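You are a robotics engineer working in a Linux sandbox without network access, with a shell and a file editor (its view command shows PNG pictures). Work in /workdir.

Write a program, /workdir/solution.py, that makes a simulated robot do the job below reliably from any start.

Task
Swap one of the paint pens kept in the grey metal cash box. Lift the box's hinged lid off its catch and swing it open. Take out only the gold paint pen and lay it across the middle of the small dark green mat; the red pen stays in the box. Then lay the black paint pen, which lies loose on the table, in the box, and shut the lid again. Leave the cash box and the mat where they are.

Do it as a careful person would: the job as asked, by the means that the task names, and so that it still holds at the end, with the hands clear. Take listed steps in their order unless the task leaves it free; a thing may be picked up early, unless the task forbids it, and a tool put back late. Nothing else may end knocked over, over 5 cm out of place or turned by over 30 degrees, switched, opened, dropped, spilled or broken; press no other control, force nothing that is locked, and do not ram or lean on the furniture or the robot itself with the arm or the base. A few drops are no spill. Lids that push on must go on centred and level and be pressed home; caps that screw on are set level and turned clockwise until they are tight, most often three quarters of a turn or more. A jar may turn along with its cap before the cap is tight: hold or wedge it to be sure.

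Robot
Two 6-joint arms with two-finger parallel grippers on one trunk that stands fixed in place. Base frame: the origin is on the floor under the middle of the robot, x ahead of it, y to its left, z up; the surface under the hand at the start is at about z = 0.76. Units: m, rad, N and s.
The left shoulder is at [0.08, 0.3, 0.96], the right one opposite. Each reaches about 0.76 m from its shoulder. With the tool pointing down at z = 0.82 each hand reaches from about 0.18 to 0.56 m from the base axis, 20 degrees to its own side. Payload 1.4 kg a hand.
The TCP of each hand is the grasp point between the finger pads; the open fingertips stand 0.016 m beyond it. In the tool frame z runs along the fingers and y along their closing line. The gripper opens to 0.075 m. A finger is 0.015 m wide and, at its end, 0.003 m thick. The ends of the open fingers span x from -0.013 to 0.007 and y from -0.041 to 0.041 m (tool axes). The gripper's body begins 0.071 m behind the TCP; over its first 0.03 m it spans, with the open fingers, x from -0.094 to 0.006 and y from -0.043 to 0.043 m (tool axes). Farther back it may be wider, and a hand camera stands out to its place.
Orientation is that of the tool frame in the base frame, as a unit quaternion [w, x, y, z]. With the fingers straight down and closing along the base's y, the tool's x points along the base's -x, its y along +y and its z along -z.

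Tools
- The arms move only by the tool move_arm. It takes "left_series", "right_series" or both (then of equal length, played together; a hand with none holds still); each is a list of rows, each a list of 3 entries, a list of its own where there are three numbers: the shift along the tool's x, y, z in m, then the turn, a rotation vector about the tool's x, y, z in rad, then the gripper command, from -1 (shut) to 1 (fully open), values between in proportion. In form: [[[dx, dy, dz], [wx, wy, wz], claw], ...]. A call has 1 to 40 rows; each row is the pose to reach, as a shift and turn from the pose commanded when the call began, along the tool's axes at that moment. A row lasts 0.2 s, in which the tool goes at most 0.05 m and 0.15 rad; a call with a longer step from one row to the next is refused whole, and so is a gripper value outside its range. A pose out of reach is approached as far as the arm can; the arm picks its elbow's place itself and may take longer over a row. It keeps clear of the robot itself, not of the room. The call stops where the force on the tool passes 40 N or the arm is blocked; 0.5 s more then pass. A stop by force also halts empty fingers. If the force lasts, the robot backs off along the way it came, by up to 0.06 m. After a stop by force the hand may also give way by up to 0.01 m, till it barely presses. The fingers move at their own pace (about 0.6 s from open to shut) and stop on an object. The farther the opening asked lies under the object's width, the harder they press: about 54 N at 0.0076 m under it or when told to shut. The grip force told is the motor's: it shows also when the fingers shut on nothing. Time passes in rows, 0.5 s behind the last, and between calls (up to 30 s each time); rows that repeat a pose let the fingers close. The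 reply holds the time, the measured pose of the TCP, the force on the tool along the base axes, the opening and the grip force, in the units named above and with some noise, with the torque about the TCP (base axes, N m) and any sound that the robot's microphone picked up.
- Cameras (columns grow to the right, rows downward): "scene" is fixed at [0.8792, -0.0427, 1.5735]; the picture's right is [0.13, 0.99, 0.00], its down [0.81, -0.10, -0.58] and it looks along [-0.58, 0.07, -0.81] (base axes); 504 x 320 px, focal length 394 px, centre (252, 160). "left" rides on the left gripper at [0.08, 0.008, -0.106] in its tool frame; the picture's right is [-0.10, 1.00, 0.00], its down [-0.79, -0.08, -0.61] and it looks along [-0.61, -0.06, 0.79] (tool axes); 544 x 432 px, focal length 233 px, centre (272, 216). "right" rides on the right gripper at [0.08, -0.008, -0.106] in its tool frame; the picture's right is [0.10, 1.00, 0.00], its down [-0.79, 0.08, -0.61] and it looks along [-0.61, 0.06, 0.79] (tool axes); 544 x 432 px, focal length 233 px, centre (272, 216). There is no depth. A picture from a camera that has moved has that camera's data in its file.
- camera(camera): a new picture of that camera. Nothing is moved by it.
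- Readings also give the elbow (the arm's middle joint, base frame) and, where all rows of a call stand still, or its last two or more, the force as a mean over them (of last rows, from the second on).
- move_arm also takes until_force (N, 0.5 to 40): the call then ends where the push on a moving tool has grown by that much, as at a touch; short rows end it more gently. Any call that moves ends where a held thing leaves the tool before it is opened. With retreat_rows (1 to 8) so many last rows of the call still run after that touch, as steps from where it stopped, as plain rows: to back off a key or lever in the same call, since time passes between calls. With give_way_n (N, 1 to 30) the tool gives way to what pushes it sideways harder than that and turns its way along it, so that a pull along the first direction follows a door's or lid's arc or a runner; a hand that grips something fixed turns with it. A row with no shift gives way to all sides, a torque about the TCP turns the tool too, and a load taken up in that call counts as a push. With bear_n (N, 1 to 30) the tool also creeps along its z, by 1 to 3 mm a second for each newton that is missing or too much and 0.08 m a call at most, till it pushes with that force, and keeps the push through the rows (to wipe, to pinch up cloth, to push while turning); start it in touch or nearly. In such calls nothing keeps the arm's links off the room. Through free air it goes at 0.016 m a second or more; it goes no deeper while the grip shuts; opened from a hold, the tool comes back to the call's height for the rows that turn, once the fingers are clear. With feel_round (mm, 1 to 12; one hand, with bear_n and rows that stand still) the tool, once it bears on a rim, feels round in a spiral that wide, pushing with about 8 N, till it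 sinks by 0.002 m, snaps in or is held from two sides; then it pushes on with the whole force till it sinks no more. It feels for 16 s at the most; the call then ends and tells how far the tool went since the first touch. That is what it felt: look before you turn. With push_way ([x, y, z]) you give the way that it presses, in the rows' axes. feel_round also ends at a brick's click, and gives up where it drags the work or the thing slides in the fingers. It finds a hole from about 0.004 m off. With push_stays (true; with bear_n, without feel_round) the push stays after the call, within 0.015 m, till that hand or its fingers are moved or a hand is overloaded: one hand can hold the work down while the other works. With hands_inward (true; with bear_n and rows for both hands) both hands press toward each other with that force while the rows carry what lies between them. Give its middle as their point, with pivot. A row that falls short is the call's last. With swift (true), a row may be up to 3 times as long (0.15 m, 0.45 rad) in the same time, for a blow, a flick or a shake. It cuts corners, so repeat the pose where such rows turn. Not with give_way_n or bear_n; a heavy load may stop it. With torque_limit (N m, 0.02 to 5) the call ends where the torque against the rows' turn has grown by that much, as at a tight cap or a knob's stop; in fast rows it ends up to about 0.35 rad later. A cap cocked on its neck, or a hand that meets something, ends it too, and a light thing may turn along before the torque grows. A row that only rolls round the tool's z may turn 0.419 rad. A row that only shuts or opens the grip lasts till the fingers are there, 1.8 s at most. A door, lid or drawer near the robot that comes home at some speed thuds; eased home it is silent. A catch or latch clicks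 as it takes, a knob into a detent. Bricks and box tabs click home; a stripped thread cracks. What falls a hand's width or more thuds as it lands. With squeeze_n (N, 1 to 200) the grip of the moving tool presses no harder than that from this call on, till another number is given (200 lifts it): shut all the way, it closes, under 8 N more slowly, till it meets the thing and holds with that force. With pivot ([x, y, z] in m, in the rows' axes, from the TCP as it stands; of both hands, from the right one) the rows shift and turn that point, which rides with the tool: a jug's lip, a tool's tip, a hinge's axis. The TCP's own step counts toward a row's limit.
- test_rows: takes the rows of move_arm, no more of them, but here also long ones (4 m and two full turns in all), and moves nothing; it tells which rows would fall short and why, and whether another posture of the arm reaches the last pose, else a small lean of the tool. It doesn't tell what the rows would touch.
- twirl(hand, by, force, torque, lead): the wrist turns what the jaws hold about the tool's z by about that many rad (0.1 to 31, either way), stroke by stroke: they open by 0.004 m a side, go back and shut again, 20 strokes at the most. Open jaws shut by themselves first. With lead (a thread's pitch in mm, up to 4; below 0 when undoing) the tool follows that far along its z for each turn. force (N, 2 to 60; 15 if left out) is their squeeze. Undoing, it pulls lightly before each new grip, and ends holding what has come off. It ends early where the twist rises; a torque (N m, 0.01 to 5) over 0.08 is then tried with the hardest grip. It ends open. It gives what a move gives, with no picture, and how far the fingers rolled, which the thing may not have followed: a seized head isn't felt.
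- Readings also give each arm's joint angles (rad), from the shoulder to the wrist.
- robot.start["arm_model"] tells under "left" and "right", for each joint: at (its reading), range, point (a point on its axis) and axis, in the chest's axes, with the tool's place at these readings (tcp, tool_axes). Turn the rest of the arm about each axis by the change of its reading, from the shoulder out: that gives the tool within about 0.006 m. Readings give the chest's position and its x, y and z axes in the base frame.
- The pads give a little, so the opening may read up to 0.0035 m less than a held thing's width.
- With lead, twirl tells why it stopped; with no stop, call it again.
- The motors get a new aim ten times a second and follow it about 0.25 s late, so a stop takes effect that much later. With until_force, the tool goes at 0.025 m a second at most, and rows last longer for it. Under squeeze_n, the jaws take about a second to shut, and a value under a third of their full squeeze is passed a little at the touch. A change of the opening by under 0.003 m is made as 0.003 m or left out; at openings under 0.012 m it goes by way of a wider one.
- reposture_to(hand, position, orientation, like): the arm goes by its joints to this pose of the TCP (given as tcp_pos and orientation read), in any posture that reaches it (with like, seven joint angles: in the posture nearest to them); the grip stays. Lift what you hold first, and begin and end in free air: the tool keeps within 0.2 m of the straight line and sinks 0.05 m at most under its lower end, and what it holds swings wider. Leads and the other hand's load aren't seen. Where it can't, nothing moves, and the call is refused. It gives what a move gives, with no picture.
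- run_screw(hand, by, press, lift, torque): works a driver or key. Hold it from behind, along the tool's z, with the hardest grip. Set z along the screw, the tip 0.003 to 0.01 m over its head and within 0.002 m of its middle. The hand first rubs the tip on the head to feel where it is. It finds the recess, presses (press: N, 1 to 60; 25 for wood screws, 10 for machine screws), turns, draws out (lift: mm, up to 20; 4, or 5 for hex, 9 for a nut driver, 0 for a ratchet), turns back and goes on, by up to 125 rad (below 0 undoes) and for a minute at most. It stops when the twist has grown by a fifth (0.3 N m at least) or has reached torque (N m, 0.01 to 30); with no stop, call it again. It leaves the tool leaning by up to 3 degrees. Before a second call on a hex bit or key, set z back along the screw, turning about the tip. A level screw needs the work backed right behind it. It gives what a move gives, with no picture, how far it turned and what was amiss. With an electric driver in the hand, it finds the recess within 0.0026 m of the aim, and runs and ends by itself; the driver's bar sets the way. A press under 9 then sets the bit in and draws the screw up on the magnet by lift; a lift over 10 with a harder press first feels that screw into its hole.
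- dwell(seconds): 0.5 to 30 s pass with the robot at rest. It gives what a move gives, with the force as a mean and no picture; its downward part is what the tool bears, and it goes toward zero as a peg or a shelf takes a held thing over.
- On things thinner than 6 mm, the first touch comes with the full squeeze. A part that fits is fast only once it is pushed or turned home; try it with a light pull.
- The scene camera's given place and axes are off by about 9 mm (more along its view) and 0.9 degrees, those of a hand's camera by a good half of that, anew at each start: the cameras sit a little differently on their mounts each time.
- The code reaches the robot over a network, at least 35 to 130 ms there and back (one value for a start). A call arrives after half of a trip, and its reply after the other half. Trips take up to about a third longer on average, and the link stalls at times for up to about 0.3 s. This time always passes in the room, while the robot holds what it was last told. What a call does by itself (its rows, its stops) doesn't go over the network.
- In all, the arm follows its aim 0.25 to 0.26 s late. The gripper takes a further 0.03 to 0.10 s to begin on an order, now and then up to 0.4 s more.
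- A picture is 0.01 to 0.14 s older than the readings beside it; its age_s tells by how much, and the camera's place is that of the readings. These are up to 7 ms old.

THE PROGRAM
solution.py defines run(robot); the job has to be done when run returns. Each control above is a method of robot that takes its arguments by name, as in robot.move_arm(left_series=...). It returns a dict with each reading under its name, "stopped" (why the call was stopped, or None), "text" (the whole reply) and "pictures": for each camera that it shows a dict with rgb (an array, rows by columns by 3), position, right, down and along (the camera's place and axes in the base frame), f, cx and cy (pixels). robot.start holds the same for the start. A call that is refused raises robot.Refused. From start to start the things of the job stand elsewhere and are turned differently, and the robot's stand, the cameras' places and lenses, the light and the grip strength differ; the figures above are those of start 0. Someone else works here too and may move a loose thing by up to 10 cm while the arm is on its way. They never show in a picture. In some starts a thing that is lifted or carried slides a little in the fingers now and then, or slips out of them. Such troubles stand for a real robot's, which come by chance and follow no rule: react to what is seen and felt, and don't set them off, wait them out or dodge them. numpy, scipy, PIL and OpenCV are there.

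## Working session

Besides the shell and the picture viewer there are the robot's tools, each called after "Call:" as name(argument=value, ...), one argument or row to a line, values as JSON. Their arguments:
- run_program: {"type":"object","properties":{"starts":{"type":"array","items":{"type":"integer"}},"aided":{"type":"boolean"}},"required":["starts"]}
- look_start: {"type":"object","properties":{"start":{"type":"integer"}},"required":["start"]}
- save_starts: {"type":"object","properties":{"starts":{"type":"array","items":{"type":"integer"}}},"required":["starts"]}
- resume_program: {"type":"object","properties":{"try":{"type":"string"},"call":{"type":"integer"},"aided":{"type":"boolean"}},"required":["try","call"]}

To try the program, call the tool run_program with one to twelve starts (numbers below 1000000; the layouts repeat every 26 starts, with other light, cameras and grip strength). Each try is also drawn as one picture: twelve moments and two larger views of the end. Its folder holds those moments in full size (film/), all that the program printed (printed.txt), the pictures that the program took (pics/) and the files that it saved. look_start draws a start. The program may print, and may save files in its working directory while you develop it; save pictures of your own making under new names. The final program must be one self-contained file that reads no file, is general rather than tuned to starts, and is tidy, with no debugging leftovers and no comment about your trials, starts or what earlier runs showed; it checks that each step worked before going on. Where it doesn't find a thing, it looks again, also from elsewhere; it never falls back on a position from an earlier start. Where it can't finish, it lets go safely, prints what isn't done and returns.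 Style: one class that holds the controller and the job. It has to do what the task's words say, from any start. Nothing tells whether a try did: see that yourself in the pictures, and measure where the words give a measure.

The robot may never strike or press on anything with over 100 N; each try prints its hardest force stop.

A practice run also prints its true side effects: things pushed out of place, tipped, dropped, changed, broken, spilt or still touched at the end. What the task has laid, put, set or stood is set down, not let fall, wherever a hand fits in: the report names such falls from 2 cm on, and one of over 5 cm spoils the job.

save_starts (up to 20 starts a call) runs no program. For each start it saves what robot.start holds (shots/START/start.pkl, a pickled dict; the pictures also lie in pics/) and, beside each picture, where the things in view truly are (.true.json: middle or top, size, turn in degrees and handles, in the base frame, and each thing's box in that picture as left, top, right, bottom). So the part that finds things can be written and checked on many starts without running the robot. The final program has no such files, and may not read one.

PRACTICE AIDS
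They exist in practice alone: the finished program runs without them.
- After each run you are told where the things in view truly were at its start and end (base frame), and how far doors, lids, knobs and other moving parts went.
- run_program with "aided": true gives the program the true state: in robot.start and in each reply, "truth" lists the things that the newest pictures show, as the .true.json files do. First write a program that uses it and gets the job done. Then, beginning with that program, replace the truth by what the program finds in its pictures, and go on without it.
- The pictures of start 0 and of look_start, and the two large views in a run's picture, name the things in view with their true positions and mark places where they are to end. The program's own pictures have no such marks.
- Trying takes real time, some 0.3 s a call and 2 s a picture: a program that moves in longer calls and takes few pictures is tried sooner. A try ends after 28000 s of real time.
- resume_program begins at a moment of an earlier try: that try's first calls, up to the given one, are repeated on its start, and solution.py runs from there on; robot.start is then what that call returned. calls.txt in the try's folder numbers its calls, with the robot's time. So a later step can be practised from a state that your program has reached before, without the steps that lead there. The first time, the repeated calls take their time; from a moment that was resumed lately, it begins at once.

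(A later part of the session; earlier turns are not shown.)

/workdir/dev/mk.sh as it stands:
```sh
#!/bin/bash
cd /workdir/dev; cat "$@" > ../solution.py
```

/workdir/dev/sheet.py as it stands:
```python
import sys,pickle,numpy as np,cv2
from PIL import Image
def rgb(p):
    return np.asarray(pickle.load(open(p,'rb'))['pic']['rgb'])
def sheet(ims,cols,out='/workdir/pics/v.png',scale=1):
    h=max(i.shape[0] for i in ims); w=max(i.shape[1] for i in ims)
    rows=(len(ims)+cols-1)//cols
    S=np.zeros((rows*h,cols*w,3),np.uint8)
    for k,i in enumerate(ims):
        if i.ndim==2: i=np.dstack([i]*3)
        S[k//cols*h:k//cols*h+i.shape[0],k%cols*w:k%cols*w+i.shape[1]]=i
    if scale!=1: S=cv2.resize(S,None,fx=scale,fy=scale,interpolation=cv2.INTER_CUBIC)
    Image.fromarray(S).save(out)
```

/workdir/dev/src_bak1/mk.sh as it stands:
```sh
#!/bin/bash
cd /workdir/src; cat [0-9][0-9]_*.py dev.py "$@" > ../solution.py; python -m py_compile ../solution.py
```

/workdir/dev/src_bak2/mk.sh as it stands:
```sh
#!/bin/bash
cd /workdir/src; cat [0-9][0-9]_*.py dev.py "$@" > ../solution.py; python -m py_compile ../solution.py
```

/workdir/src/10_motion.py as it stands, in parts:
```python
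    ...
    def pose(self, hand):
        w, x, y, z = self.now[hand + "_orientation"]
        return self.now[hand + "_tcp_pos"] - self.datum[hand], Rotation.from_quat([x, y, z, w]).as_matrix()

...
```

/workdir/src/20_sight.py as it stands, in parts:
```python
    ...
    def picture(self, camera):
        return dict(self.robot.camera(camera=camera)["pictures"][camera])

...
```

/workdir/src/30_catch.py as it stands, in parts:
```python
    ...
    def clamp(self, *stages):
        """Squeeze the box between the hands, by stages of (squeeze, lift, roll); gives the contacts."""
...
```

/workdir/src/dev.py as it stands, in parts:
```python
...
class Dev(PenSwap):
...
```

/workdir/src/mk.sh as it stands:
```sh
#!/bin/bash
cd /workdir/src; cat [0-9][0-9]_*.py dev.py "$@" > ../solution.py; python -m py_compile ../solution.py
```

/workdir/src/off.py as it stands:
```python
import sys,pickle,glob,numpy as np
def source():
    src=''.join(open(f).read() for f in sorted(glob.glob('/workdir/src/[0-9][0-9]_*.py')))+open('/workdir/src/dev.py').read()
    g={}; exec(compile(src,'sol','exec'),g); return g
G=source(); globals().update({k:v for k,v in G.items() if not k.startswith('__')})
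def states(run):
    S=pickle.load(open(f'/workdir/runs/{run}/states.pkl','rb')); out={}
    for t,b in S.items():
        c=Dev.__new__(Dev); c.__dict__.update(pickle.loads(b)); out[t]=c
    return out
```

View /workdir/runs/059_start53/film.png

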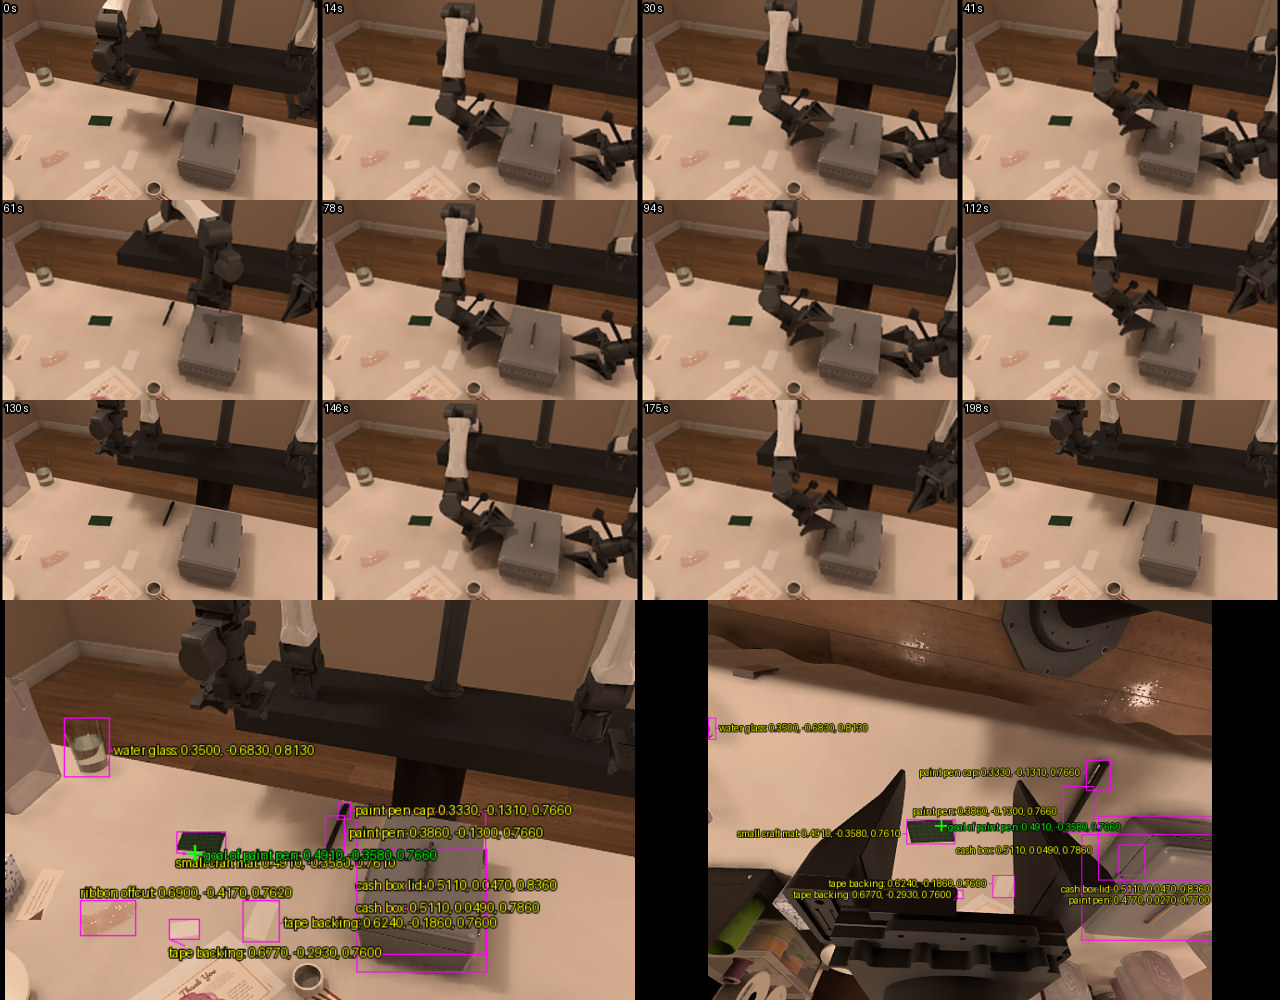

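```bash
cd /workdir/runs; for d in 05[4789]_*; do echo "== $d $(grep -m1 level $d/log.txt | cut -c1-70)"; grep -E "clamp \((1[0-9](\.0)?|2[0-9](\.0)?), 3(\.5)?, (0|20)\)|clamp \(1.0, 4.5" $d/log.txt | head -6| sed -E 's/ L \[[^]]*\] \[[^]]*\]//; s/box.*//; s/^[0-9.]+ clamp//' | tr -s ' ' | paste -sd'|' | cut -c1-330; done
```

```text
== 054_start15 5.0 level [ 0.  -0.5  0. ] [-0.3  0.4 -0.2] [0.458 0.163 0.771] -0.4 [
 (15.0, 3.5, 0) R [-14.7 -85.8 65.9] [ 0.2 13.9 2.8] lid 0.0 | (15, 3, 20) R [-15.9 -77. 71.7] [ 0.5 13.5 2. ] lid 4.3 | (1.0, 4.5, 20) R [-12.3 -77.5 83.8] [0.7 0.5 2. ] lid 9.6 
== 054_start2 4.8 level [-2.9 -0.2  0. ] [ 1.8  2.  -0.9] [0.516 0.115 0.773] 1.5 [0
 (15.0, 3.5, 0) R [-11.7 -80.2 68.6] [-0.6 14.4 2.6] lid 0.0 | (15, 3, 20) R [ -8.4 -76.4 71.5] [ 0.4 15.8 1.2] lid 0.9 | (1.0, 4.5, 41) R [ -0.9 -76.1 81. ] [-1.5 0.3 3.9] lid 5.5 
== 054_start23 4.8 level [-1.1 -3.6  0. ] [-1.7  3.3 -0.9] [0.47  0.15  0.765] 0.5 [0
 (15.0, 3.5, 0) R [-12.8 -83.7 60.8] [-0.6 14.5 2.7] lid 0.0 | (15, 3, 20) R [-11.5 -80. 61.4] [ 0. 15.3 1.2] lid 1.2 | (1.0, 4.5, 41) R [ -1.6 -79.3 72.8] [-2.3 -0.5 4.7] lid 7.8 
== 054_start25 4.5 level [-2.4  2.7  0. ] [ 3.6  0.1 -0. ] [0.567 0.066 0.773] 1.8 [0
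 (15.0, 3.5, 0) R [-13.7 -74.7 65.9] [-0.2 14.1 2.7] lid 0.1 | (15, 3, 20) R [-10.3 -72. 69.9] [ 1.1 16. 0.8] lid 1.1 | (1.0, 4.5, 41) R [ -2.7 -75.7 73.8] [-0.5 1.4 3.2] lid 2.8 
== 057_start52 4.3 level [-1.1  1.   0. ] [ 1.5  0.  -0. ] [0.522 0.106 0.769] -1.4 [
 (15.0, 3.5, 0) R [-14.7 -76.9 62. ] [-0.1 14.5 2.6] lid 0.0 | (15, 3, 20) R [-12.6 -75.1 64.1] [ 1.3 16.8 0.4] lid 1.3 | (1.0, 4.5, 41) R [ 1.5 -67.4 83.3] [-1.5 -0.3 3. ] lid 12.6 
== 057_start55 4.4 level [ 1.3 -4.4  0. ] [-4.   2.4 -0.6] [0.476 0.09  0.763] -2.7 [
 (15.0, 3.5, 0) R [-17.3 -85.4 52.8] [ 0.3 15.2 2.3] lid 0.0 | (15, 3, 20) R [-17.9 -81.6 52.6] [ 1.5 16.5 0.6] lid 1.8 | (1.0, 4.5, 41) R [ 2.9 -70.1 81.5] [-0.4 0.2 1.7] lid 18.0 
== 057_start56 4.5 level [-0.9 -0.3  0. ] [ 0.4  0.8 -0.2] [0.472 0.102 0.767] -1.2 [
 (15.0, 3.5, 0) R [-14.8 -84.3 63.1] [-0. 14.6 2.8] lid 0.0 | (15, 3, 20) R [-14.3 -80.7 63.5] [ 1.1 16. 1.4] lid 1.6 | (1.0, 4.5, 41) R [ 1.4 -70.7 87. ] [-2. -1.1 3.2] lid 15.0 
== 057_start57 4.4 level [ 0.9  1.7 -0. ] [ 0.6 -1.8  0.6] [0.519 0.116 0.769] 5.0 [0
 (15.0, 3.5, 0) R [-13.6 -77.6 57.2] [-0.2 14.8 2.7] lid 0.0 | (15, 3, 20) R [-11.6 -76.3 61. ] [ 1.1 17.1 0.1] lid 1.0 | (1.0, 4.5, 41) R [ -1.7 -70.4 71.6] [-1.8 -0.6 4. ] lid 8.6 
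== 057_start58 4.7 level [-1.  -4.4  0. ] [-2.5  3.7 -1.3] [0.52  0.096 0.762] -0.5 [
 (15.0, 3.5, 0) R [-16.5 -88.5 58.8] [ 0. 14.8 2.4] lid 0.0 | (15, 3, 20) R [-15.5 -84.1 58.4] [ 0.9 15.5 1.5] lid 1.2 | (1.0, 4.5, 41) R [ -4.3 -81.8 69.5] [-0.8 0.2 3.8] lid 8.5 
== 057_start59 4.7 level [ 1.2 -0.3  0. ] [-1.1 -0.6  0.2] [0.511 0.104 0.763] 0.8 [0
 (15.0, 3.5, 0) R [-14.3 -84.9 58.5] [-0.2 14.7 2.4] lid 0.0 | (15, 3, 20) R [-13.2 -82.7 59. ] [ 1.1 16.6 1. ] lid 1.2 | (1.0, 4.5, 41) R [ -3.4 -83.9 67. ] [-1.4 0.8 4.2] lid 6.3 
== 057_start61 4.3 level [-1.8 -2.2  0. ] [-0.4  2.8 -0.5] [0.472 0.045 0.762] -1.5 [
 (15.0, 3.5, 0) R [-16.2 -81.8 56.3] [ 0.5 15.3 2.6] lid 0.0 | (15, 3, 20) R [-15.9 -77.9 57.4] [ 1.3 16. 1.1] lid 1.9 | (1.0, 4.5, 41) R [ -0.4 -68.2 76.3] [-1.6 -1.1 3.5] lid 14.4 
== 057_start64 4.4 level [ 0.4 -0.3  0. ] [-0.5 -0.   0. ] [0.523 0.11  0.769] 1.0 [0
 (15.0, 3.5, 0) R [-14.2 -77.5 61. ] [-0.6 14.2 2.2] lid 0.1 | (15, 3, 20) R [-11.3 -74.8 64. ] [ 1.4 17.1 0.4] lid 1.3 | (1.0, 4.5, 41) R [ -0.2 -67.8 79. ] [-1.5 -0.6 3.4] lid 11.3 
== 058_start55 4.4 level [ 1.4 -4.6  0. ] [-4.2  2.4 -0.6] [0.476 0.089 0.763] -2.9 [
 (15.0, 3.5, 0) R [-16.9 -85.3 53.1] [ 0.2 15.2 2.3] lid 0.1 | (15, 3, 20) R [-17.4 -80.9 53.2] [ 1.6 16.4 0.6] lid 2.1 | (1.0, 4.5, 41) R [ 2.9 -69.1 82.7] [-0.7 -0.2 1.5] lid 18.6 
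== 058_start61 4.3 level [-0.9 -2.7  0. ] [-1.4  2.5 -0.4] [0.473 0.045 0.764] -2.0 [
 (15.0, 3.5, 0) R [-16.2 -81.9 56.9] [ 0.4 15.2 2.5] lid 0.0 | (15, 3, 20) R [-16.1 -78.3 57.7] [ 1.7 16.3 1.4] lid 1.8 | (1.0, 4.5, 41) R [ 0. -69.5 76.7] [-1.2 -0.6 3.1] lid 14.1 
== 058_start62 4.3 level [-1.4 -0.4  0. ] [ 0.6  1.4 -0.2] [0.468 0.049 0.761] 0.1 [0
 (15.0, 3.5, 0) R [-16.5 -84.9 58.5] [ 0.1 14.7 2.8] lid 0.1 | (15, 3, 20) R [-17.8 -72.4 67.7] [ 0.1 12.2 1.7] lid 6.7 | (1.0, 4.5, 20) R [-14. -77.3 76.2] [0.7 0. 2.5] lid 9.6 
== 058_start65 4.5 level [ 1.1 -1.4  0. ] [-1.8  0.1 -0. ] [0.471 0.049 0.764] 1.1 [0
 (15.0, 3.5, 0) R [-18. -81.3 52.8] [ 0.6 15.2 2.8] lid 0.0 | (15, 3, 20) R [-17.4 -79. 52.5] [ 1.3 16.4 0.8] lid 0.9 | (1.0, 4.5, 41) R [ -9.8 -82.2 55.2] [0.9 1.9 3.1] lid 3.8 
== 058_start66 4.3 level [-0.9  2.5  0. ] [ 2.4 -1.2  0.3] [0.474 0.11  0.767] -2.5 [
 (15.0, 3.5, 0) R [-11.2 -75.4 63.3] [-0.5 14.6 2.7] lid 0.0 | (15, 3, 20) R [ -9. -73.6 65.4] [ 1. 17.5 -0.3] lid 1.5 | (1.0, 4.5, 41) R [ 0.6 -66.6 81.7] [-1.8 -0.5 3.3] lid 11.1 
== 058_start68 4.5 level [-6.6  3.8  0. ] [ 7.4  1.8 -0.5] [0.474 0.121 0.784] -0.4 [
 (15.0, 3.5, 0) R [-13.3 -81. 70.5] [ 0.1 14.8 2.6] lid 0.0 | (15, 3, 20) R [-10.9 -75.9 74.3] [ 0.4 15. 1.3] lid 1.6 | (1.0, 4.5, 41) R [ -0. -67.3 94.5] [-1.4 -0.8 2.5] lid 12.6 
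== 058_start69 4.5 level [-0.5 -1.1  0. ] [-0.5  1.1 -0.3] [0.523 0.099 0.768] -1.9 [
 (15.0, 3.5, 0) R [-15.4 -81. 59. ] [ 0.1 15.1 2.5] lid 0.0 | (15, 3, 20) R [-16.1 -78. 59.6] [ 1.5 16.9 0.1] lid 1.7 | (1.0, 4.5, 41) R [ 2.5 -68.1 84.8] [-1.9 -0.7 2.6] lid 16.2 
== 058_start71 4.5 level [-0.6 -1.7  0. ] [-1.   1.5 -0.4] [0.522 0.053 0.765] 0.7 [0
 (15.0, 3.5, 0) R [-14.9 -83.3 59.7] [-0.1 14.8 2.6] lid 0.0 | (15, 3, 20) R [-13.6 -80.6 59.4] [ 1.2 16.4 1.1] lid 1.2 | (1.0, 4.5, 41) R [ -3.7 -83.1 66.5] [-0.2 1.5 3.2] lid 5.8 
== 059_start53 4.4 level [-5.6  1.5  0. ] [ 4.8  3.  -0.8] [0.519 0.06  0.771] -3.3 [
 (15.0, 3.5, 0) R [-14.7 -79.3 72.7] [ 0.2 14.5 2.5] lid 0.0 | (15, 3, 20) R [-11.1 -74.6 75.1] [ 0.7 14.9 1.9] lid 0.9 | (1.0, 4.5, 41) R [ -6.5 -78.4 75.8] [-0.3 0.9 4.1] lid -0.0 | (15.0, 3.5, 0) R [-13. -79.3 72.8] [-0.2 14.1 2.7] lid 0.0 | (15, 3, 20) R [ -9.4 -74.8 75.5] [ 0.5 14.9 1.6] lid 1.0 | (1.0, 4.5, 41) R [ -4.9 -7
== 059_start63 4.7 level [-2.2  3.1  0. ] [ 3.7 -0.9  0.2] [0.468 0.123 0.771] 4.7 [0
 (15.0, 3.5, 0) R [-10.4 -77.2 63.8] [-1. 13.9 2.5] lid 0.0 | (15, 3, 20) R [ -6.1 -75.6 69.4] [ 0.6 17.1 0.1] lid 0.7 | (1.0, 4.5, 41) R [ 0.6 -76.4 75.4] [-2.5 0.2 4.3] lid 2.4 
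== 059_start68 4.7 level [-6.3  3.6  0. ] [ 7.   1.7 -0.5] [0.474 0.121 0.782] -0.3 [
 (15.0, 3.5, 0) R [-12.4 -80.9 70.7] [-0.2 14.5 2.5] lid 0.1 | (15, 3, 20) R [ -9.9 -76.1 74.9] [ 0.5 15.4 1.1] lid 1.7 | (1.0, 4.5, 41) R [ 0.1 -68.3 92.4] [-1.7 -1. 3.1] lid 12.0 
== 059_start73 4.4 level [-0.3  5.1  0. ] [ 4.  -3.2  0.5] [0.47  0.062 0.768] 0.8 [0
 (15.0, 3.5, 0) R [-11.8 -73.9 59.4] [-0.7 14.1 2.4] lid 0.0 | (15, 3, 20) R [ -8.1 -72.9 64.2] [ 1.2 17.4 0.1] lid 1.2 | (1.0, 4.5, 41) R [ -1.7 -68.2 71.3] [-0.9 0.2 3.5] lid 6.2 
== 059_start74 4.3 level [ 2.1 -3.7  0. ] [-4.2  0.8 -0.2] [0.522 0.043 0.76 ] 0.7 [0
 (15.0, 3.5, 0) R [-19.4 -83.5 51.5] [ 0.8 15.3 2.5] lid 0.0 | (15, 3, 20) R [-21.2 -80.8 49.9] [ 2.4 17.1 0.4] lid 1.4 | (1.0, 4.5, 41) R [ -1.3 -70.7 73.1] [0.4 0.2 1.4] lid 15.8 
== 059_start76 4.6 level [ 1.5 -3.5  0. ] [-3.4  1.7 -0.6] [0.483 0.131 0.76 ] -4.2 [
 (15.0, 3.5, 0) R [-18.6 -82.5 50.1] [ 0.4 14.9 1.9] lid 0.1 | (15, 3, 20) R [-18.9 -82. 49.6] [ 2.6 18.7 -0.6] lid 2.0 | (1.0, 4.5, 41) R [ 3.9 -68.2 82.6] [-0.2 0.7 0.9] lid 20.1 
```

```bash
cd /workdir/src; cat emb.py; cat t13.py; cat ../dev/v5.py; grep -n " 2[789]\.[0-9] s" ../runs/059_start53/calls.txt | head; cd ../runs; for d in 05[4789]_*; do echo "$d $(grep -E "clamp \((0, 4.5, 0|2.0, 4.5, [0-9]+|2.0, 2.5, 25|1.5, 2.5, 5)\)" $d/log.txt | awk '/\(0, 4.5/{l=$0; if(!s) next} {if(!s){print l; s=1} print} /1.5, 2.5/{exit}' | sed -E 's/ L \[[^]]*\] \[[^]]*\]//; s/box.*//; s/^[0-9.]+ clamp \([^)]*\) R//; s/\] \[[^]]*\]/]/; s/\[ *[-0-9.]+ +/[/' | tr -s ' ' | paste -sd'|' | cut -c1-230)"; done
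```

```text
import sys,pickle,base64,re
run,call=sys.argv[1],int(sys.argv[2])
S=pickle.load(open(f'/workdir/runs/{run}/states.pkl','rb'))
calls={int(l.split()[0]):float(l.split()[1]) for l in open(f'/workdir/runs/{run}/calls.txt') if l[0].isdigit()}
t=min(S,key=lambda k:abs(k-calls[call])); print('call',call,'clock',calls[call],'state',t,file=sys.stderr)
d=pickle.loads(S[t]); d['now']={k:v for k,v in d['now'].items() if k!='truth'}
open('/workdir/src/state.txt','w').write('\nSTATE="'+base64.b64encode(pickle.dumps(d)).decode()+'"\n')
def run(robot):
    c=Dev(robot,STATE); c.wrist=np.zeros(3); c.quiet=True
    if SQ: c.set_gap('right',0.0,squeeze_n=SQ)
    print(c.gap('right'),c.now['right_grasp_force'])
    c.rise(); print(c.gap('right'),c.pens())
    p,a=c.aim['right']
    for d in (-0.05,-0.1,0):
        c.glide({'right':(p+[0,d,0],a)}); print(c.gap('right'),c.now['right_grasp_force'],c.pens()[:30])
import sys; sys.path[:0]=['/workdir/dev','/workdir/src']
from sheet import *
from off import *
run=sys.argv[1]; t0,t1=map(float,sys.argv[2:4])
for t,c in states(run).items():
    if t0<=t<=t1: print(t,(c.point('right')*1000-[0,0,760]).round(1),round(c.gap('right'),4),c.pens(),c.state()[-22:])
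ims=[rgb(glob.glob(f'/workdir/runs/{run}/{int(n):02d}_*.pkl')[0]) for n in sys.argv[4:]]
if ims: sheet([np.uint8(255*(i/255.)**0.7) for i in ims],3)
26:26 27.4 s move_arm
27:27 28.2 s move_arm
28:28 29.4 s move_arm
054_start15  [-92. 65. ] lid 0.0 | [-76.3 97.9] lid 13.8 | [-75.7 84.3] lid 10.1 | [-73.1 90.7] lid 10.7 
054_start2  [-86. 67.8] lid 0.0 | [-74.2 95.1] lid 10.0 | [-76. 94. ] lid 9.4 | [-69.8 92.9] lid 9.8 
054_start23  [-88.4 59.9] lid 0.0 | [-75.8 89.8] lid 13.5 | [-78.8 83.8] lid 10.2 | [-73. 83.3] lid 9.3 
054_start25  [-80.7 65.1] lid 0.1 | [-74.9 83.4] lid 5.8 | [-73.1 94.9] lid 9.6 | [-73.8 90.8] lid 8.8 | [-62.3 94.5] lid 11.5 
057_start52  [-82.3 61. ] lid 0.0 | [-64.4 93.3] lid 14.5 | [-62.1 90.3] lid 12.0 
057_start55  [-89.3 52.1] lid 0.0 | [-69.8 82.9] lid 16.0 | [-69.4 77.9] lid 11.3 
057_start56  [-88.7 62.5] lid 0.0 | [-70.1 91.8] lid 14.5 | [-69.1 86.3] lid 10.6 
057_start57  [-82.4 56.8] lid 0.0 | [-66.5 90.1] lid 14.6 | [-65.5 86.9] lid 12.7 | [-60.6 84.8] lid 11.5 
057_start58  [-93.8 58. ] lid 0.0 | [-78.7 84.3] lid 13.4 | [-81.9 82.5] lid 11.0 | [-78.3 82.8] lid 9.7 
057_start59  [-89.4 58.1] lid 0.0 | [-81.9 77.7] lid 9.9 | [-79.1 91.3] lid 14.6 | [-81.4 81.3] lid 10.0 | [-74.4 82.7] lid 9.8 
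057_start61  [-85.9 55.7] lid 0.0 | [-67.2 83.9] lid 14.4 | [-66.2 80.8] lid 10.7 
057_start64  [-83. 60.4] lid 0.1 | [-65.4 99.1] lid 17.1 | [-65. 90.6] lid 13.5 | [-60.3 88.2] lid 11.6 
058_start55  [-89.8 52.3] lid 0.0 | [-70.2 82.8] lid 15.9 | [-70.1 78.3] lid 11.5 
058_start61  [-86.6 56.2] lid 0.0 | [-67. 84.1] lid 14.5 | [-66.2 81. ] lid 10.9 
058_start62  [-90.3 58.3] lid 0.1 | [-77.7 85.5] lid 12.6 | [-74.4 78.5] lid 11.2 | [-69.2 83.5] lid 11.2 
058_start65  [-86.3 52.6] lid 0.1 | [-81.8 57.6] lid 4.4 | [-81.7 60.6] lid 5.4 | [-80.9 65.8] lid 7.1 | [-79.9 72. ] lid 9.2 | [-78.4 79.7] lid 11.9 | [-79. 71.8] lid 8.3 | [-69.5 77.8] lid 9.8 
058_start66  [-80. 62. ] lid 0.0 | [-64.1 100.2] lid 16.7 | [-63.9 91.3] lid 13.1 | [-60.4 90. ] lid 11.5 
058_start68  [-85.9 70.2] lid 0.0 | [-66.2 100.6] lid 13.4 | [-65. 95. ] lid 10.7 
058_start69  [-85.9 58. ] lid 0.0 | [-66.8 90. ] lid 15.6 | [-65.2 86.2] lid 12.0 
058_start71  [-88.4 59.5] lid 0.0 | [-81.3 76.8] lid 9.1 | [-79.1 88.7] lid 13.0 | [-80.4 82.2] lid 9.9 | [-70.4 86.2] lid 10.8 
059_start53  [-85.2 72. ] lid 0.0 | [-78.8 84.4] lid -0.0 | [-64.1 115.6] lid -0.0 | [-55.4 116.2] lid -0.0 | [-55.3 112.6] lid -0.0 
059_start63  [-82.3 62.8] lid 0.0 | [-75. 88.1] lid 6.4 | [-74.9 84.1] lid 6.0 | [-62.7 90.7] lid 10.5 
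059_start68  [-85.6 70.1] lid 0.0 | [-67.7 98.1] lid 12.6 | [-64. 97.6] lid 11.6 
059_start73  [-78.5 58.4] lid 0.0 | [-66.2 87.2] lid 11.2 | [-62.5 87. ] lid 11.3 | [-59.1 85.2] lid 10.2 
059_start74  [-88.8 51.1] lid 0.0 | [-68.9 79.9] lid 15.4 | [-69. 77.8] lid 11.5 
059_start76  [-87.4 48.5] lid 0.0 | [-69.3 80.2] lid 16.4 | [-68.5 77.1] lid 12.1 
```

```bash
cd /workdir/src; python emb.py 059_start53 27; cat > t14.py <<'EOF'
def run(robot):
    c=Dev(robot,STATE); c.front[1]+=0.004
    squeeze=15
    wall, back, seat = c.front[1], c.rear[1], c.front[2]
    for share in (0.5, 1.0):
        front, rear = c.clamp((share * squeeze, 3.5, 0))
        flex = (front[1] - c.front[1] + c.rear[1] - rear[1]) / 2
        c.front[1] += flex
        c.rear[1] -= flex
    c.picture('right')
    for st in [(15,3,10),(15,3,20),(13.5,3,28),(11.2,3,35),(9,3.5,41),(4.5,4.5,41)]:
        c.clamp(st); c.picture('right')
        a=c.box_axes.T@c.pose('right')[1]; print('   edge',-a[:,0],'along',a[:,2])
EOF
./mk.sh state.txt t14.py
```

```text
call 27 clock 28.2 state 28.2
```

Call:
resume_program(
  try="059_start53",
  call=27,
  aided=true,
)

```text
start 53: the program ran to its end; ended at 39 s after 15 calls; force stops 0; side effects: cash box is still touched; cash box lid is still touched; picture: runs/060_start53/film.png
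truly, at the start (base frame, m): cash box lid middle [0.52, 0.048, 0.836], turned to -0.0 degrees (shut 0.0, open 105.0); paint pen middle [0.486, 0.033, 0.77], turned -90.0 degrees; small craft mat middle [0.491, -0.358, 0.761], turned -77.0 degrees; paint pen middle [0.386, -0.13, 0.766], turned -90.0 degrees; paint pen cap middle [0.333, -0.131, 0.766], turned -90.0 degrees; 35 dollar hang tag middle [0.395, 0.537, 0.76], turned 180.0 degrees; 50 dollar hang tag middle [0.452, 0.537, 0.76], turned -177.0 degrees; 25 dollar hang tag middle [0.338, 0.537, 0.76], turned 177.0 degrees; tape backing middle [0.624, -0.186, 0.76], its own corners [[0.66, -0.166, 0.76], [0.586, -0.17, 0.76], [0.588, -0.206, 0.76], [0.663, -0.202, 0.76]], 100% lying open; cash box middle [0.52, 0.05, 0.786], turned 0.0 degrees; tape backing middle [0.677, -0.293, 0.76], its own corners [[0.68, -0.266, 0.76], [0.653, -0.28, 0.76], [0.674, -0.319, 0.76], [0.701, -0.305, 0.76]], 100% lying open; ribbon offcut middle [0.69, -0.417, 0.762]; packed bath pouf middle [0.696, 0.467, 0.815], turned -86.0 degrees; fern gift bag middle [0.736, 0.451, 0.861]; body mist bottle middle [0.75, 0.409, 0.855], turned -85.0 degrees; bottle cap middle [0.744, 0.484, 0.914], turned -83.0 degrees
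truly, at the end (base frame, m): cash box lid middle [0.516, 0.048, 0.837], turned to 0.1 degrees (shut 0.0, open 105.0); small craft mat middle [0.491, -0.358, 0.761], turned -77.0 degrees; paint pen middle [0.386, -0.13, 0.766], turned -90.0 degrees; cash box middle [0.516, 0.05, 0.787], turned 0.0 degrees; tape backing middle [0.624, -0.186, 0.76], its own corners [[0.66, -0.166, 0.76], [0.586, -0.17, 0.76], [0.588, -0.206, 0.76], [0.663, -0.202, 0.76]], 100% lying open; tape roll middle [0.711, -0.08, 0.769], turned -90.0 degrees; 25 dollar price card middle [0.75, -0.023, 0.761], its own corners [[0.743, 0.027, 0.76], [0.71, -0.055, 0.76], [0.757, -0.074, 0.76], [0.791, 0.008, 0.76]], 100% lying open; 35 dollar price card middle [0.755, -0.028, 0.762], its own corners [[0.743, 0.021, 0.761], [0.719, -0.064, 0.761], [0.768, -0.078, 0.76], [0.792, 0.007, 0.761]], 100% lying open; 50 dollar price card middle [0.76, -0.034, 0.762], its own corners [[0.744, 0.015, 0.762], [0.726, -0.072, 0.761], [0.776, -0.082, 0.76], [0.794, 0.005, 0.761]], 100% lying open; tape backing middle [0.677, -0.293, 0.76], its own corners [[0.68, -0.266, 0.76], [0.653, -0.28, 0.76], [0.674, -0.319, 0.76], [0.701, -0.305, 0.76]], 100% lying open; leaflet middle [0.776, -0.196, 0.761], its own corners [[0.866, -0.177, 0.76], [0.728, -0.118, 0.76], [0.687, -0.215, 0.76], [0.824, -0.274, 0.76]], 100% lying open; leaflet middle [0.778, -0.2, 0.762], its own corners [[0.869, -0.189, 0.761], [0.737, -0.118, 0.761], [0.687, -0.211, 0.761], [0.819, -0.282, 0.761]], 100% lying open; cellophane sleeve middle [0.774, -0.212, 0.76], its own corners [[0.89, -0.197, 0.76], [0.722, -0.108, 0.76], [0.658, -0.227, 0.76], [0.826, -0.316, 0.76]], 100% lying open; body mist bottle middle [0.75, 0.409, 0.855], turned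 -85.0 degrees; packed bath pouf middle [0.696, 0.467, 0.815], turned -86.0 degrees; fern gift bag middle [0.736, 0.451, 0.861]
truly, parts that move: cash box lid turns from 0 (shut) to 105 (open) degrees: -0 at the start, -0 to 1 on the way, 0.1 at the end
29.4 clamp (7.5, 3.5, 0) R [-13.8 -82.   71.8] [0.5 8.4 2.1] L [-18.  81.  37.] [-1. -7. -1.] lid 0.0 box [ 3. -1.] moved [1. 0.] 0.0 0
30.4 clamp (15.0, 3.5, 0) R [-14.8 -79.4  72.7] [ 0.3 14.7  2.4] L [-20.  79.  36.] [  0. -14.  -2.] lid 0.0 box [ 3. -1.] moved [1. 0.] 1.0 0
31.7 clamp (15, 3, 10) R [-13.1 -76.9  73.9] [ 1.1 15.6  1.8] L [-20.  79.  35.] [  1. -15.  -2.] lid 0.3 box [ 3. -1.] moved [1. 0.] 1.0 0
   edge [ 0.9711 -0.1786  0.1584] along [ 0.2213  0.9224 -0.3167]
33.0 clamp (15, 3, 20) R [-11.  -74.4  75.3] [ 0.4 14.5  1.9] L [-20.  79.  35.] [  1. -15.  -2.] lid 1.0 box [ 3. -1.] moved [1. 0.] 1.0 0
   edge [ 0.9217 -0.1885  0.3389] along [ 0.3187  0.8662 -0.3849]
34.2 clamp (13.5, 3, 28) R [ -9.9 -73.1  71.9] [ 0.1 12.4  2.4] L [-20.  79.  35.] [  1. -14.  -1.] lid 0.0 box [ 2. -1.] moved [0. 0.] 1.0 0
   edge [ 0.8642 -0.1926  0.4649] along [ 0.4153  0.7947 -0.4427]
35.5 clamp (11.2, 3, 35) R [-11.2 -73.1  71. ] [ 0.1 10.   2.9] L [-18.  79.  35.] [ -0. -11.  -1.] lid 0.0 box [-2. -2.] moved [-4. -1.] 0.0 0
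   edge [ 0.8013 -0.1952  0.5655] along [ 0.5199  0.6949 -0.4968]
    37.3 ['stopped in row 3 (right hand): the arm was blocked (hand on something outside); the commanded pose is now the measured one']
37.3 clamp (9, 3.5, 41) R [-10.6 -76.5  68. ] [0. 0. 0.] L [-17.  84.  31.] [0. 0. 0.] lid -0.0 box [-3. -1.] moved [-5.  0.] 0.0 0
   edge [ 0.7396 -0.2204  0.636 ] along [ 0.6331  0.5484 -0.5463]
39.2 clamp (4.5, 4.5, 41) R [ -9.9 -74.6  72.3] [-1.3  2.7  5.3] L [-18.  81.  33.] [ 0. -5.  1.] lid 0.1 box [-3. -1.] moved [-5.  0.] 0.0 0
   edge [ 0.731  -0.2157  0.6474] along [ 0.637   0.5557 -0.5342]
```

```bash
cd /workdir/dev; cat > z1.py <<'EOF'
from sheet import *
import glob
fs=sorted(glob.glob(f'/workdir/runs/{sys.argv[1]}/*_right.pkl'))
ims=[np.uint8(255*(rgb(f)/255.)**0.55)[150:260,150:290] for f in fs]
sheet(ims[:6],3,scale=3.2)
EOF
python z1.py 060_start53
```

```text
(no output)
```

View /workdir/pics/v.png

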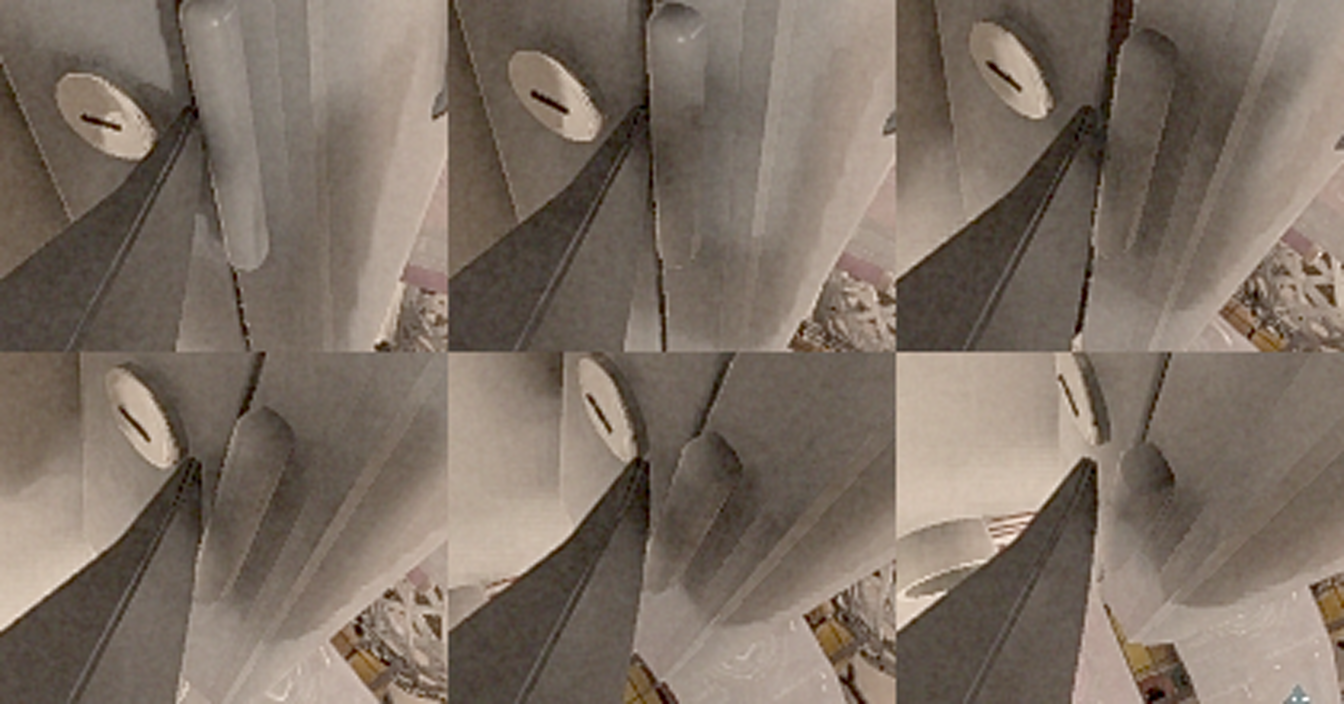

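```bash
cd /workdir/src; cat > t14.py <<'EOF'
def run(robot):
    c=Dev(robot,STATE); c.front[1]+=0.004
    squeeze=22
    wall, back, seat = c.front[1], c.rear[1], c.front[2]
    for share in (0.5, 1.0):
        front, rear = c.clamp((share * squeeze, 3.5, 0))
        flex = (front[1] - c.front[1] + c.rear[1] - rear[1]) / 2
        c.front[1] += flex
        c.rear[1] -= flex
    for st in [(squeeze,3,10),(squeeze,3,20),(squeeze,3,25),(squeeze,3,30),(.9*squeeze,3,35),(.6*squeeze,3.5,41),(4.5,4.5,41)]:
        c.clamp(st); 
        if st[2]<41: c.picture('right')
EOF
./mk.sh state.txt t14.py
```

```text
(no output)
```

Call:
resume_program(
  try="059_start53",
  call=27,
  aided=true,
)

```text
start 53: the program ran to its end; ended at 40 s after 14 calls; force stops 0; side effects: cash box lid is still touched; picture: runs/061_start53/film.png
truly, at the start (base frame, m): cash box lid middle [0.52, 0.048, 0.836], turned to -0.0 degrees (shut 0.0, open 105.0); paint pen middle [0.486, 0.033, 0.77], turned -90.0 degrees; small craft mat middle [0.491, -0.358, 0.761], turned -77.0 degrees; paint pen middle [0.386, -0.13, 0.766], turned -90.0 degrees; paint pen cap middle [0.333, -0.131, 0.766], turned -90.0 degrees; 35 dollar hang tag middle [0.395, 0.537, 0.76], turned 180.0 degrees; 50 dollar hang tag middle [0.452, 0.537, 0.76], turned -177.0 degrees; 25 dollar hang tag middle [0.338, 0.537, 0.76], turned 177.0 degrees; tape backing middle [0.624, -0.186, 0.76], its own corners [[0.66, -0.166, 0.76], [0.586, -0.17, 0.76], [0.588, -0.206, 0.76], [0.663, -0.202, 0.76]], 100% lying open; cash box middle [0.52, 0.05, 0.786], turned 0.0 degrees; tape backing middle [0.677, -0.293, 0.76], its own corners [[0.68, -0.266, 0.76], [0.653, -0.28, 0.76], [0.674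, -0.319, 0.76], [0.701, -0.305, 0.76]], 100% lying open; ribbon offcut middle [0.69, -0.417, 0.762]; packed bath pouf middle [0.696, 0.467, 0.815], turned -86.0 degrees; fern gift bag middle [0.736, 0.451, 0.861]; body mist bottle middle [0.75, 0.409, 0.855], turned -85.0 degrees; bottle cap middle [0.744, 0.484, 0.914], turned -83.0 degrees
truly, at the end (base frame, m): cash box lid middle [0.538, 0.047, 0.892], turned to 44.4 degrees (shut 0.0, open 105.0); paint pen middle [0.495, -0.014, 0.77], turned -99.0 degrees; small craft mat middle [0.491, -0.358, 0.761], turned -77.0 degrees; paint pen middle [0.386, -0.13, 0.766], turned -90.0 degrees; cash box top [0.532, 0.009, 0.764], turned -9.0 degrees; paint pen cap middle [0.495, 0.008, 0.77], turned -101.0 degrees; cash box middle [0.532, 0.009, 0.786], turned -9.0 degrees; paint pen middle [0.546, -0.002, 0.77], turned -101.0 degrees; tape roll middle [0.711, -0.08, 0.769], turned -90.0 degrees; paint pen cap middle [0.333, -0.131, 0.766], turned -90.0 degrees; tape backing middle [0.624, -0.186, 0.76], its own corners [[0.66, -0.166, 0.76], [0.586, -0.17, 0.76], [0.588, -0.206, 0.76], [0.663, -0.202, 0.76]], 100% lying open; 25 dollar price card middle [0.75, -0.023, 0.761], its own corners [[0.743, 0.027, 0.76], [0.71, -0.055, 0.76], [0.757, -0.074, 0.76], [0.791, 0.008, 0.76]], 100% lying open; 35 dollar price card middle [0.755, -0.028, 0.762], its own corners [[0.743, 0.021, 0.761], [0.719, -0.064, 0.761], [0.768, -0.078, 0.76], [0.792, 0.007, 0.761]], 100% lying open; 50 dollar price card middle [0.76, -0.034, 0.762], its own corners [[0.744, 0.015, 0.762], [0.726, -0.072, 0.761], [0.776, -0.082, 0.76], [0.794, 0.005, 0.761]], 100% lying open; curling ribbon coil middle [0.826, 0.007, 0.779]; leaflet middle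 [0.776, -0.196, 0.761], its own corners [[0.866, -0.177, 0.76], [0.728, -0.118, 0.76], [0.687, -0.215, 0.76], [0.824, -0.274, 0.76]], 100% lying open
truly, parts that move: cash box lid turns from 0 (shut) to 105 (open) degrees: -0 at the start, -0 to 67.8 on the way, 44.4 at the end
29.6 clamp (11.0, 3.5, 0) R [-14.4 -80.7  72.2] [ 0.4 11.2  2.4] L [-18.  80.  36.] [ -0. -10.  -1.] lid 0.0 box [ 3. -1.] moved [1. 0.] 0.0 0
30.8 clamp (22.0, 3.5, 0) R [-15.6 -76.8  73.3] [ 0.1 20.9  2.8] L [-20.  77.  36.] [ -0. -21.  -2.] lid 0.0 box [ 3. -1.] moved [1. 0.] 1.0 0
32.0 clamp (22, 3, 10) R [-12.6 -74.5  75. ] [ 1.1 22.7  1.6] L [-20.  76.  36.] [ -0. -22.  -3.] lid 0.5 box [ 4. -1.] moved [2. 0.] 1.0 0
33.3 clamp (22, 3, 20) R [-14.  -63.   82.6] [-0.3 18.7  2.6] L [-19.  74.  35.] [ -1. -21.  -2.] lid 5.8 box [ 5. -3.] moved [ 3. -2.] 1.0 0
34.4 clamp (22, 3, 25) R [-18.6 -33.4 128.1] [-0.5 13.8 -0.6] L [-22.  64.  37.] [ -2. -16.  -1.] lid 29.0 box [ 13. -15.] moved [ 11. -14.] 0.0 0
35.5 clamp (22, 3, 30) R [-49.8  15.  153.9] [ 0.5  2.5 -1.2] L [-37.  32.  45.] [-0. -5.  1.] lid 59.0 box [  5. -54.] moved [  3. -53.] -4.0 0
36.5 clamp (19.8, 3, 35) R [-39.4  19.8 162.7] [ 1.1  3.2 -1.7] L [-36.  32.  45.] [-0. -3.  2.] lid 62.9 box [  4. -54.] moved [  2. -53.] -4.0 0
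38.0 clamp (13.2, 3.5, 41) R [-20.8  17.5 170.7] [ 4.8  4.1 -4.8] L [-32.  39.  46.] [0. 1. 1.] lid 67.8 box [  5. -54.] moved [  3. -53.] -4.0 0
39.6 clamp (4.5, 4.5, 41) R [  0.2 -36.5 131.4] [ 2.7  2.2 -2.2] L [-22.  62.  44.] [ 1.  0. -0.] lid 44.5 box [ 13. -42.] moved [ 11. -41.] -9.0 0
```

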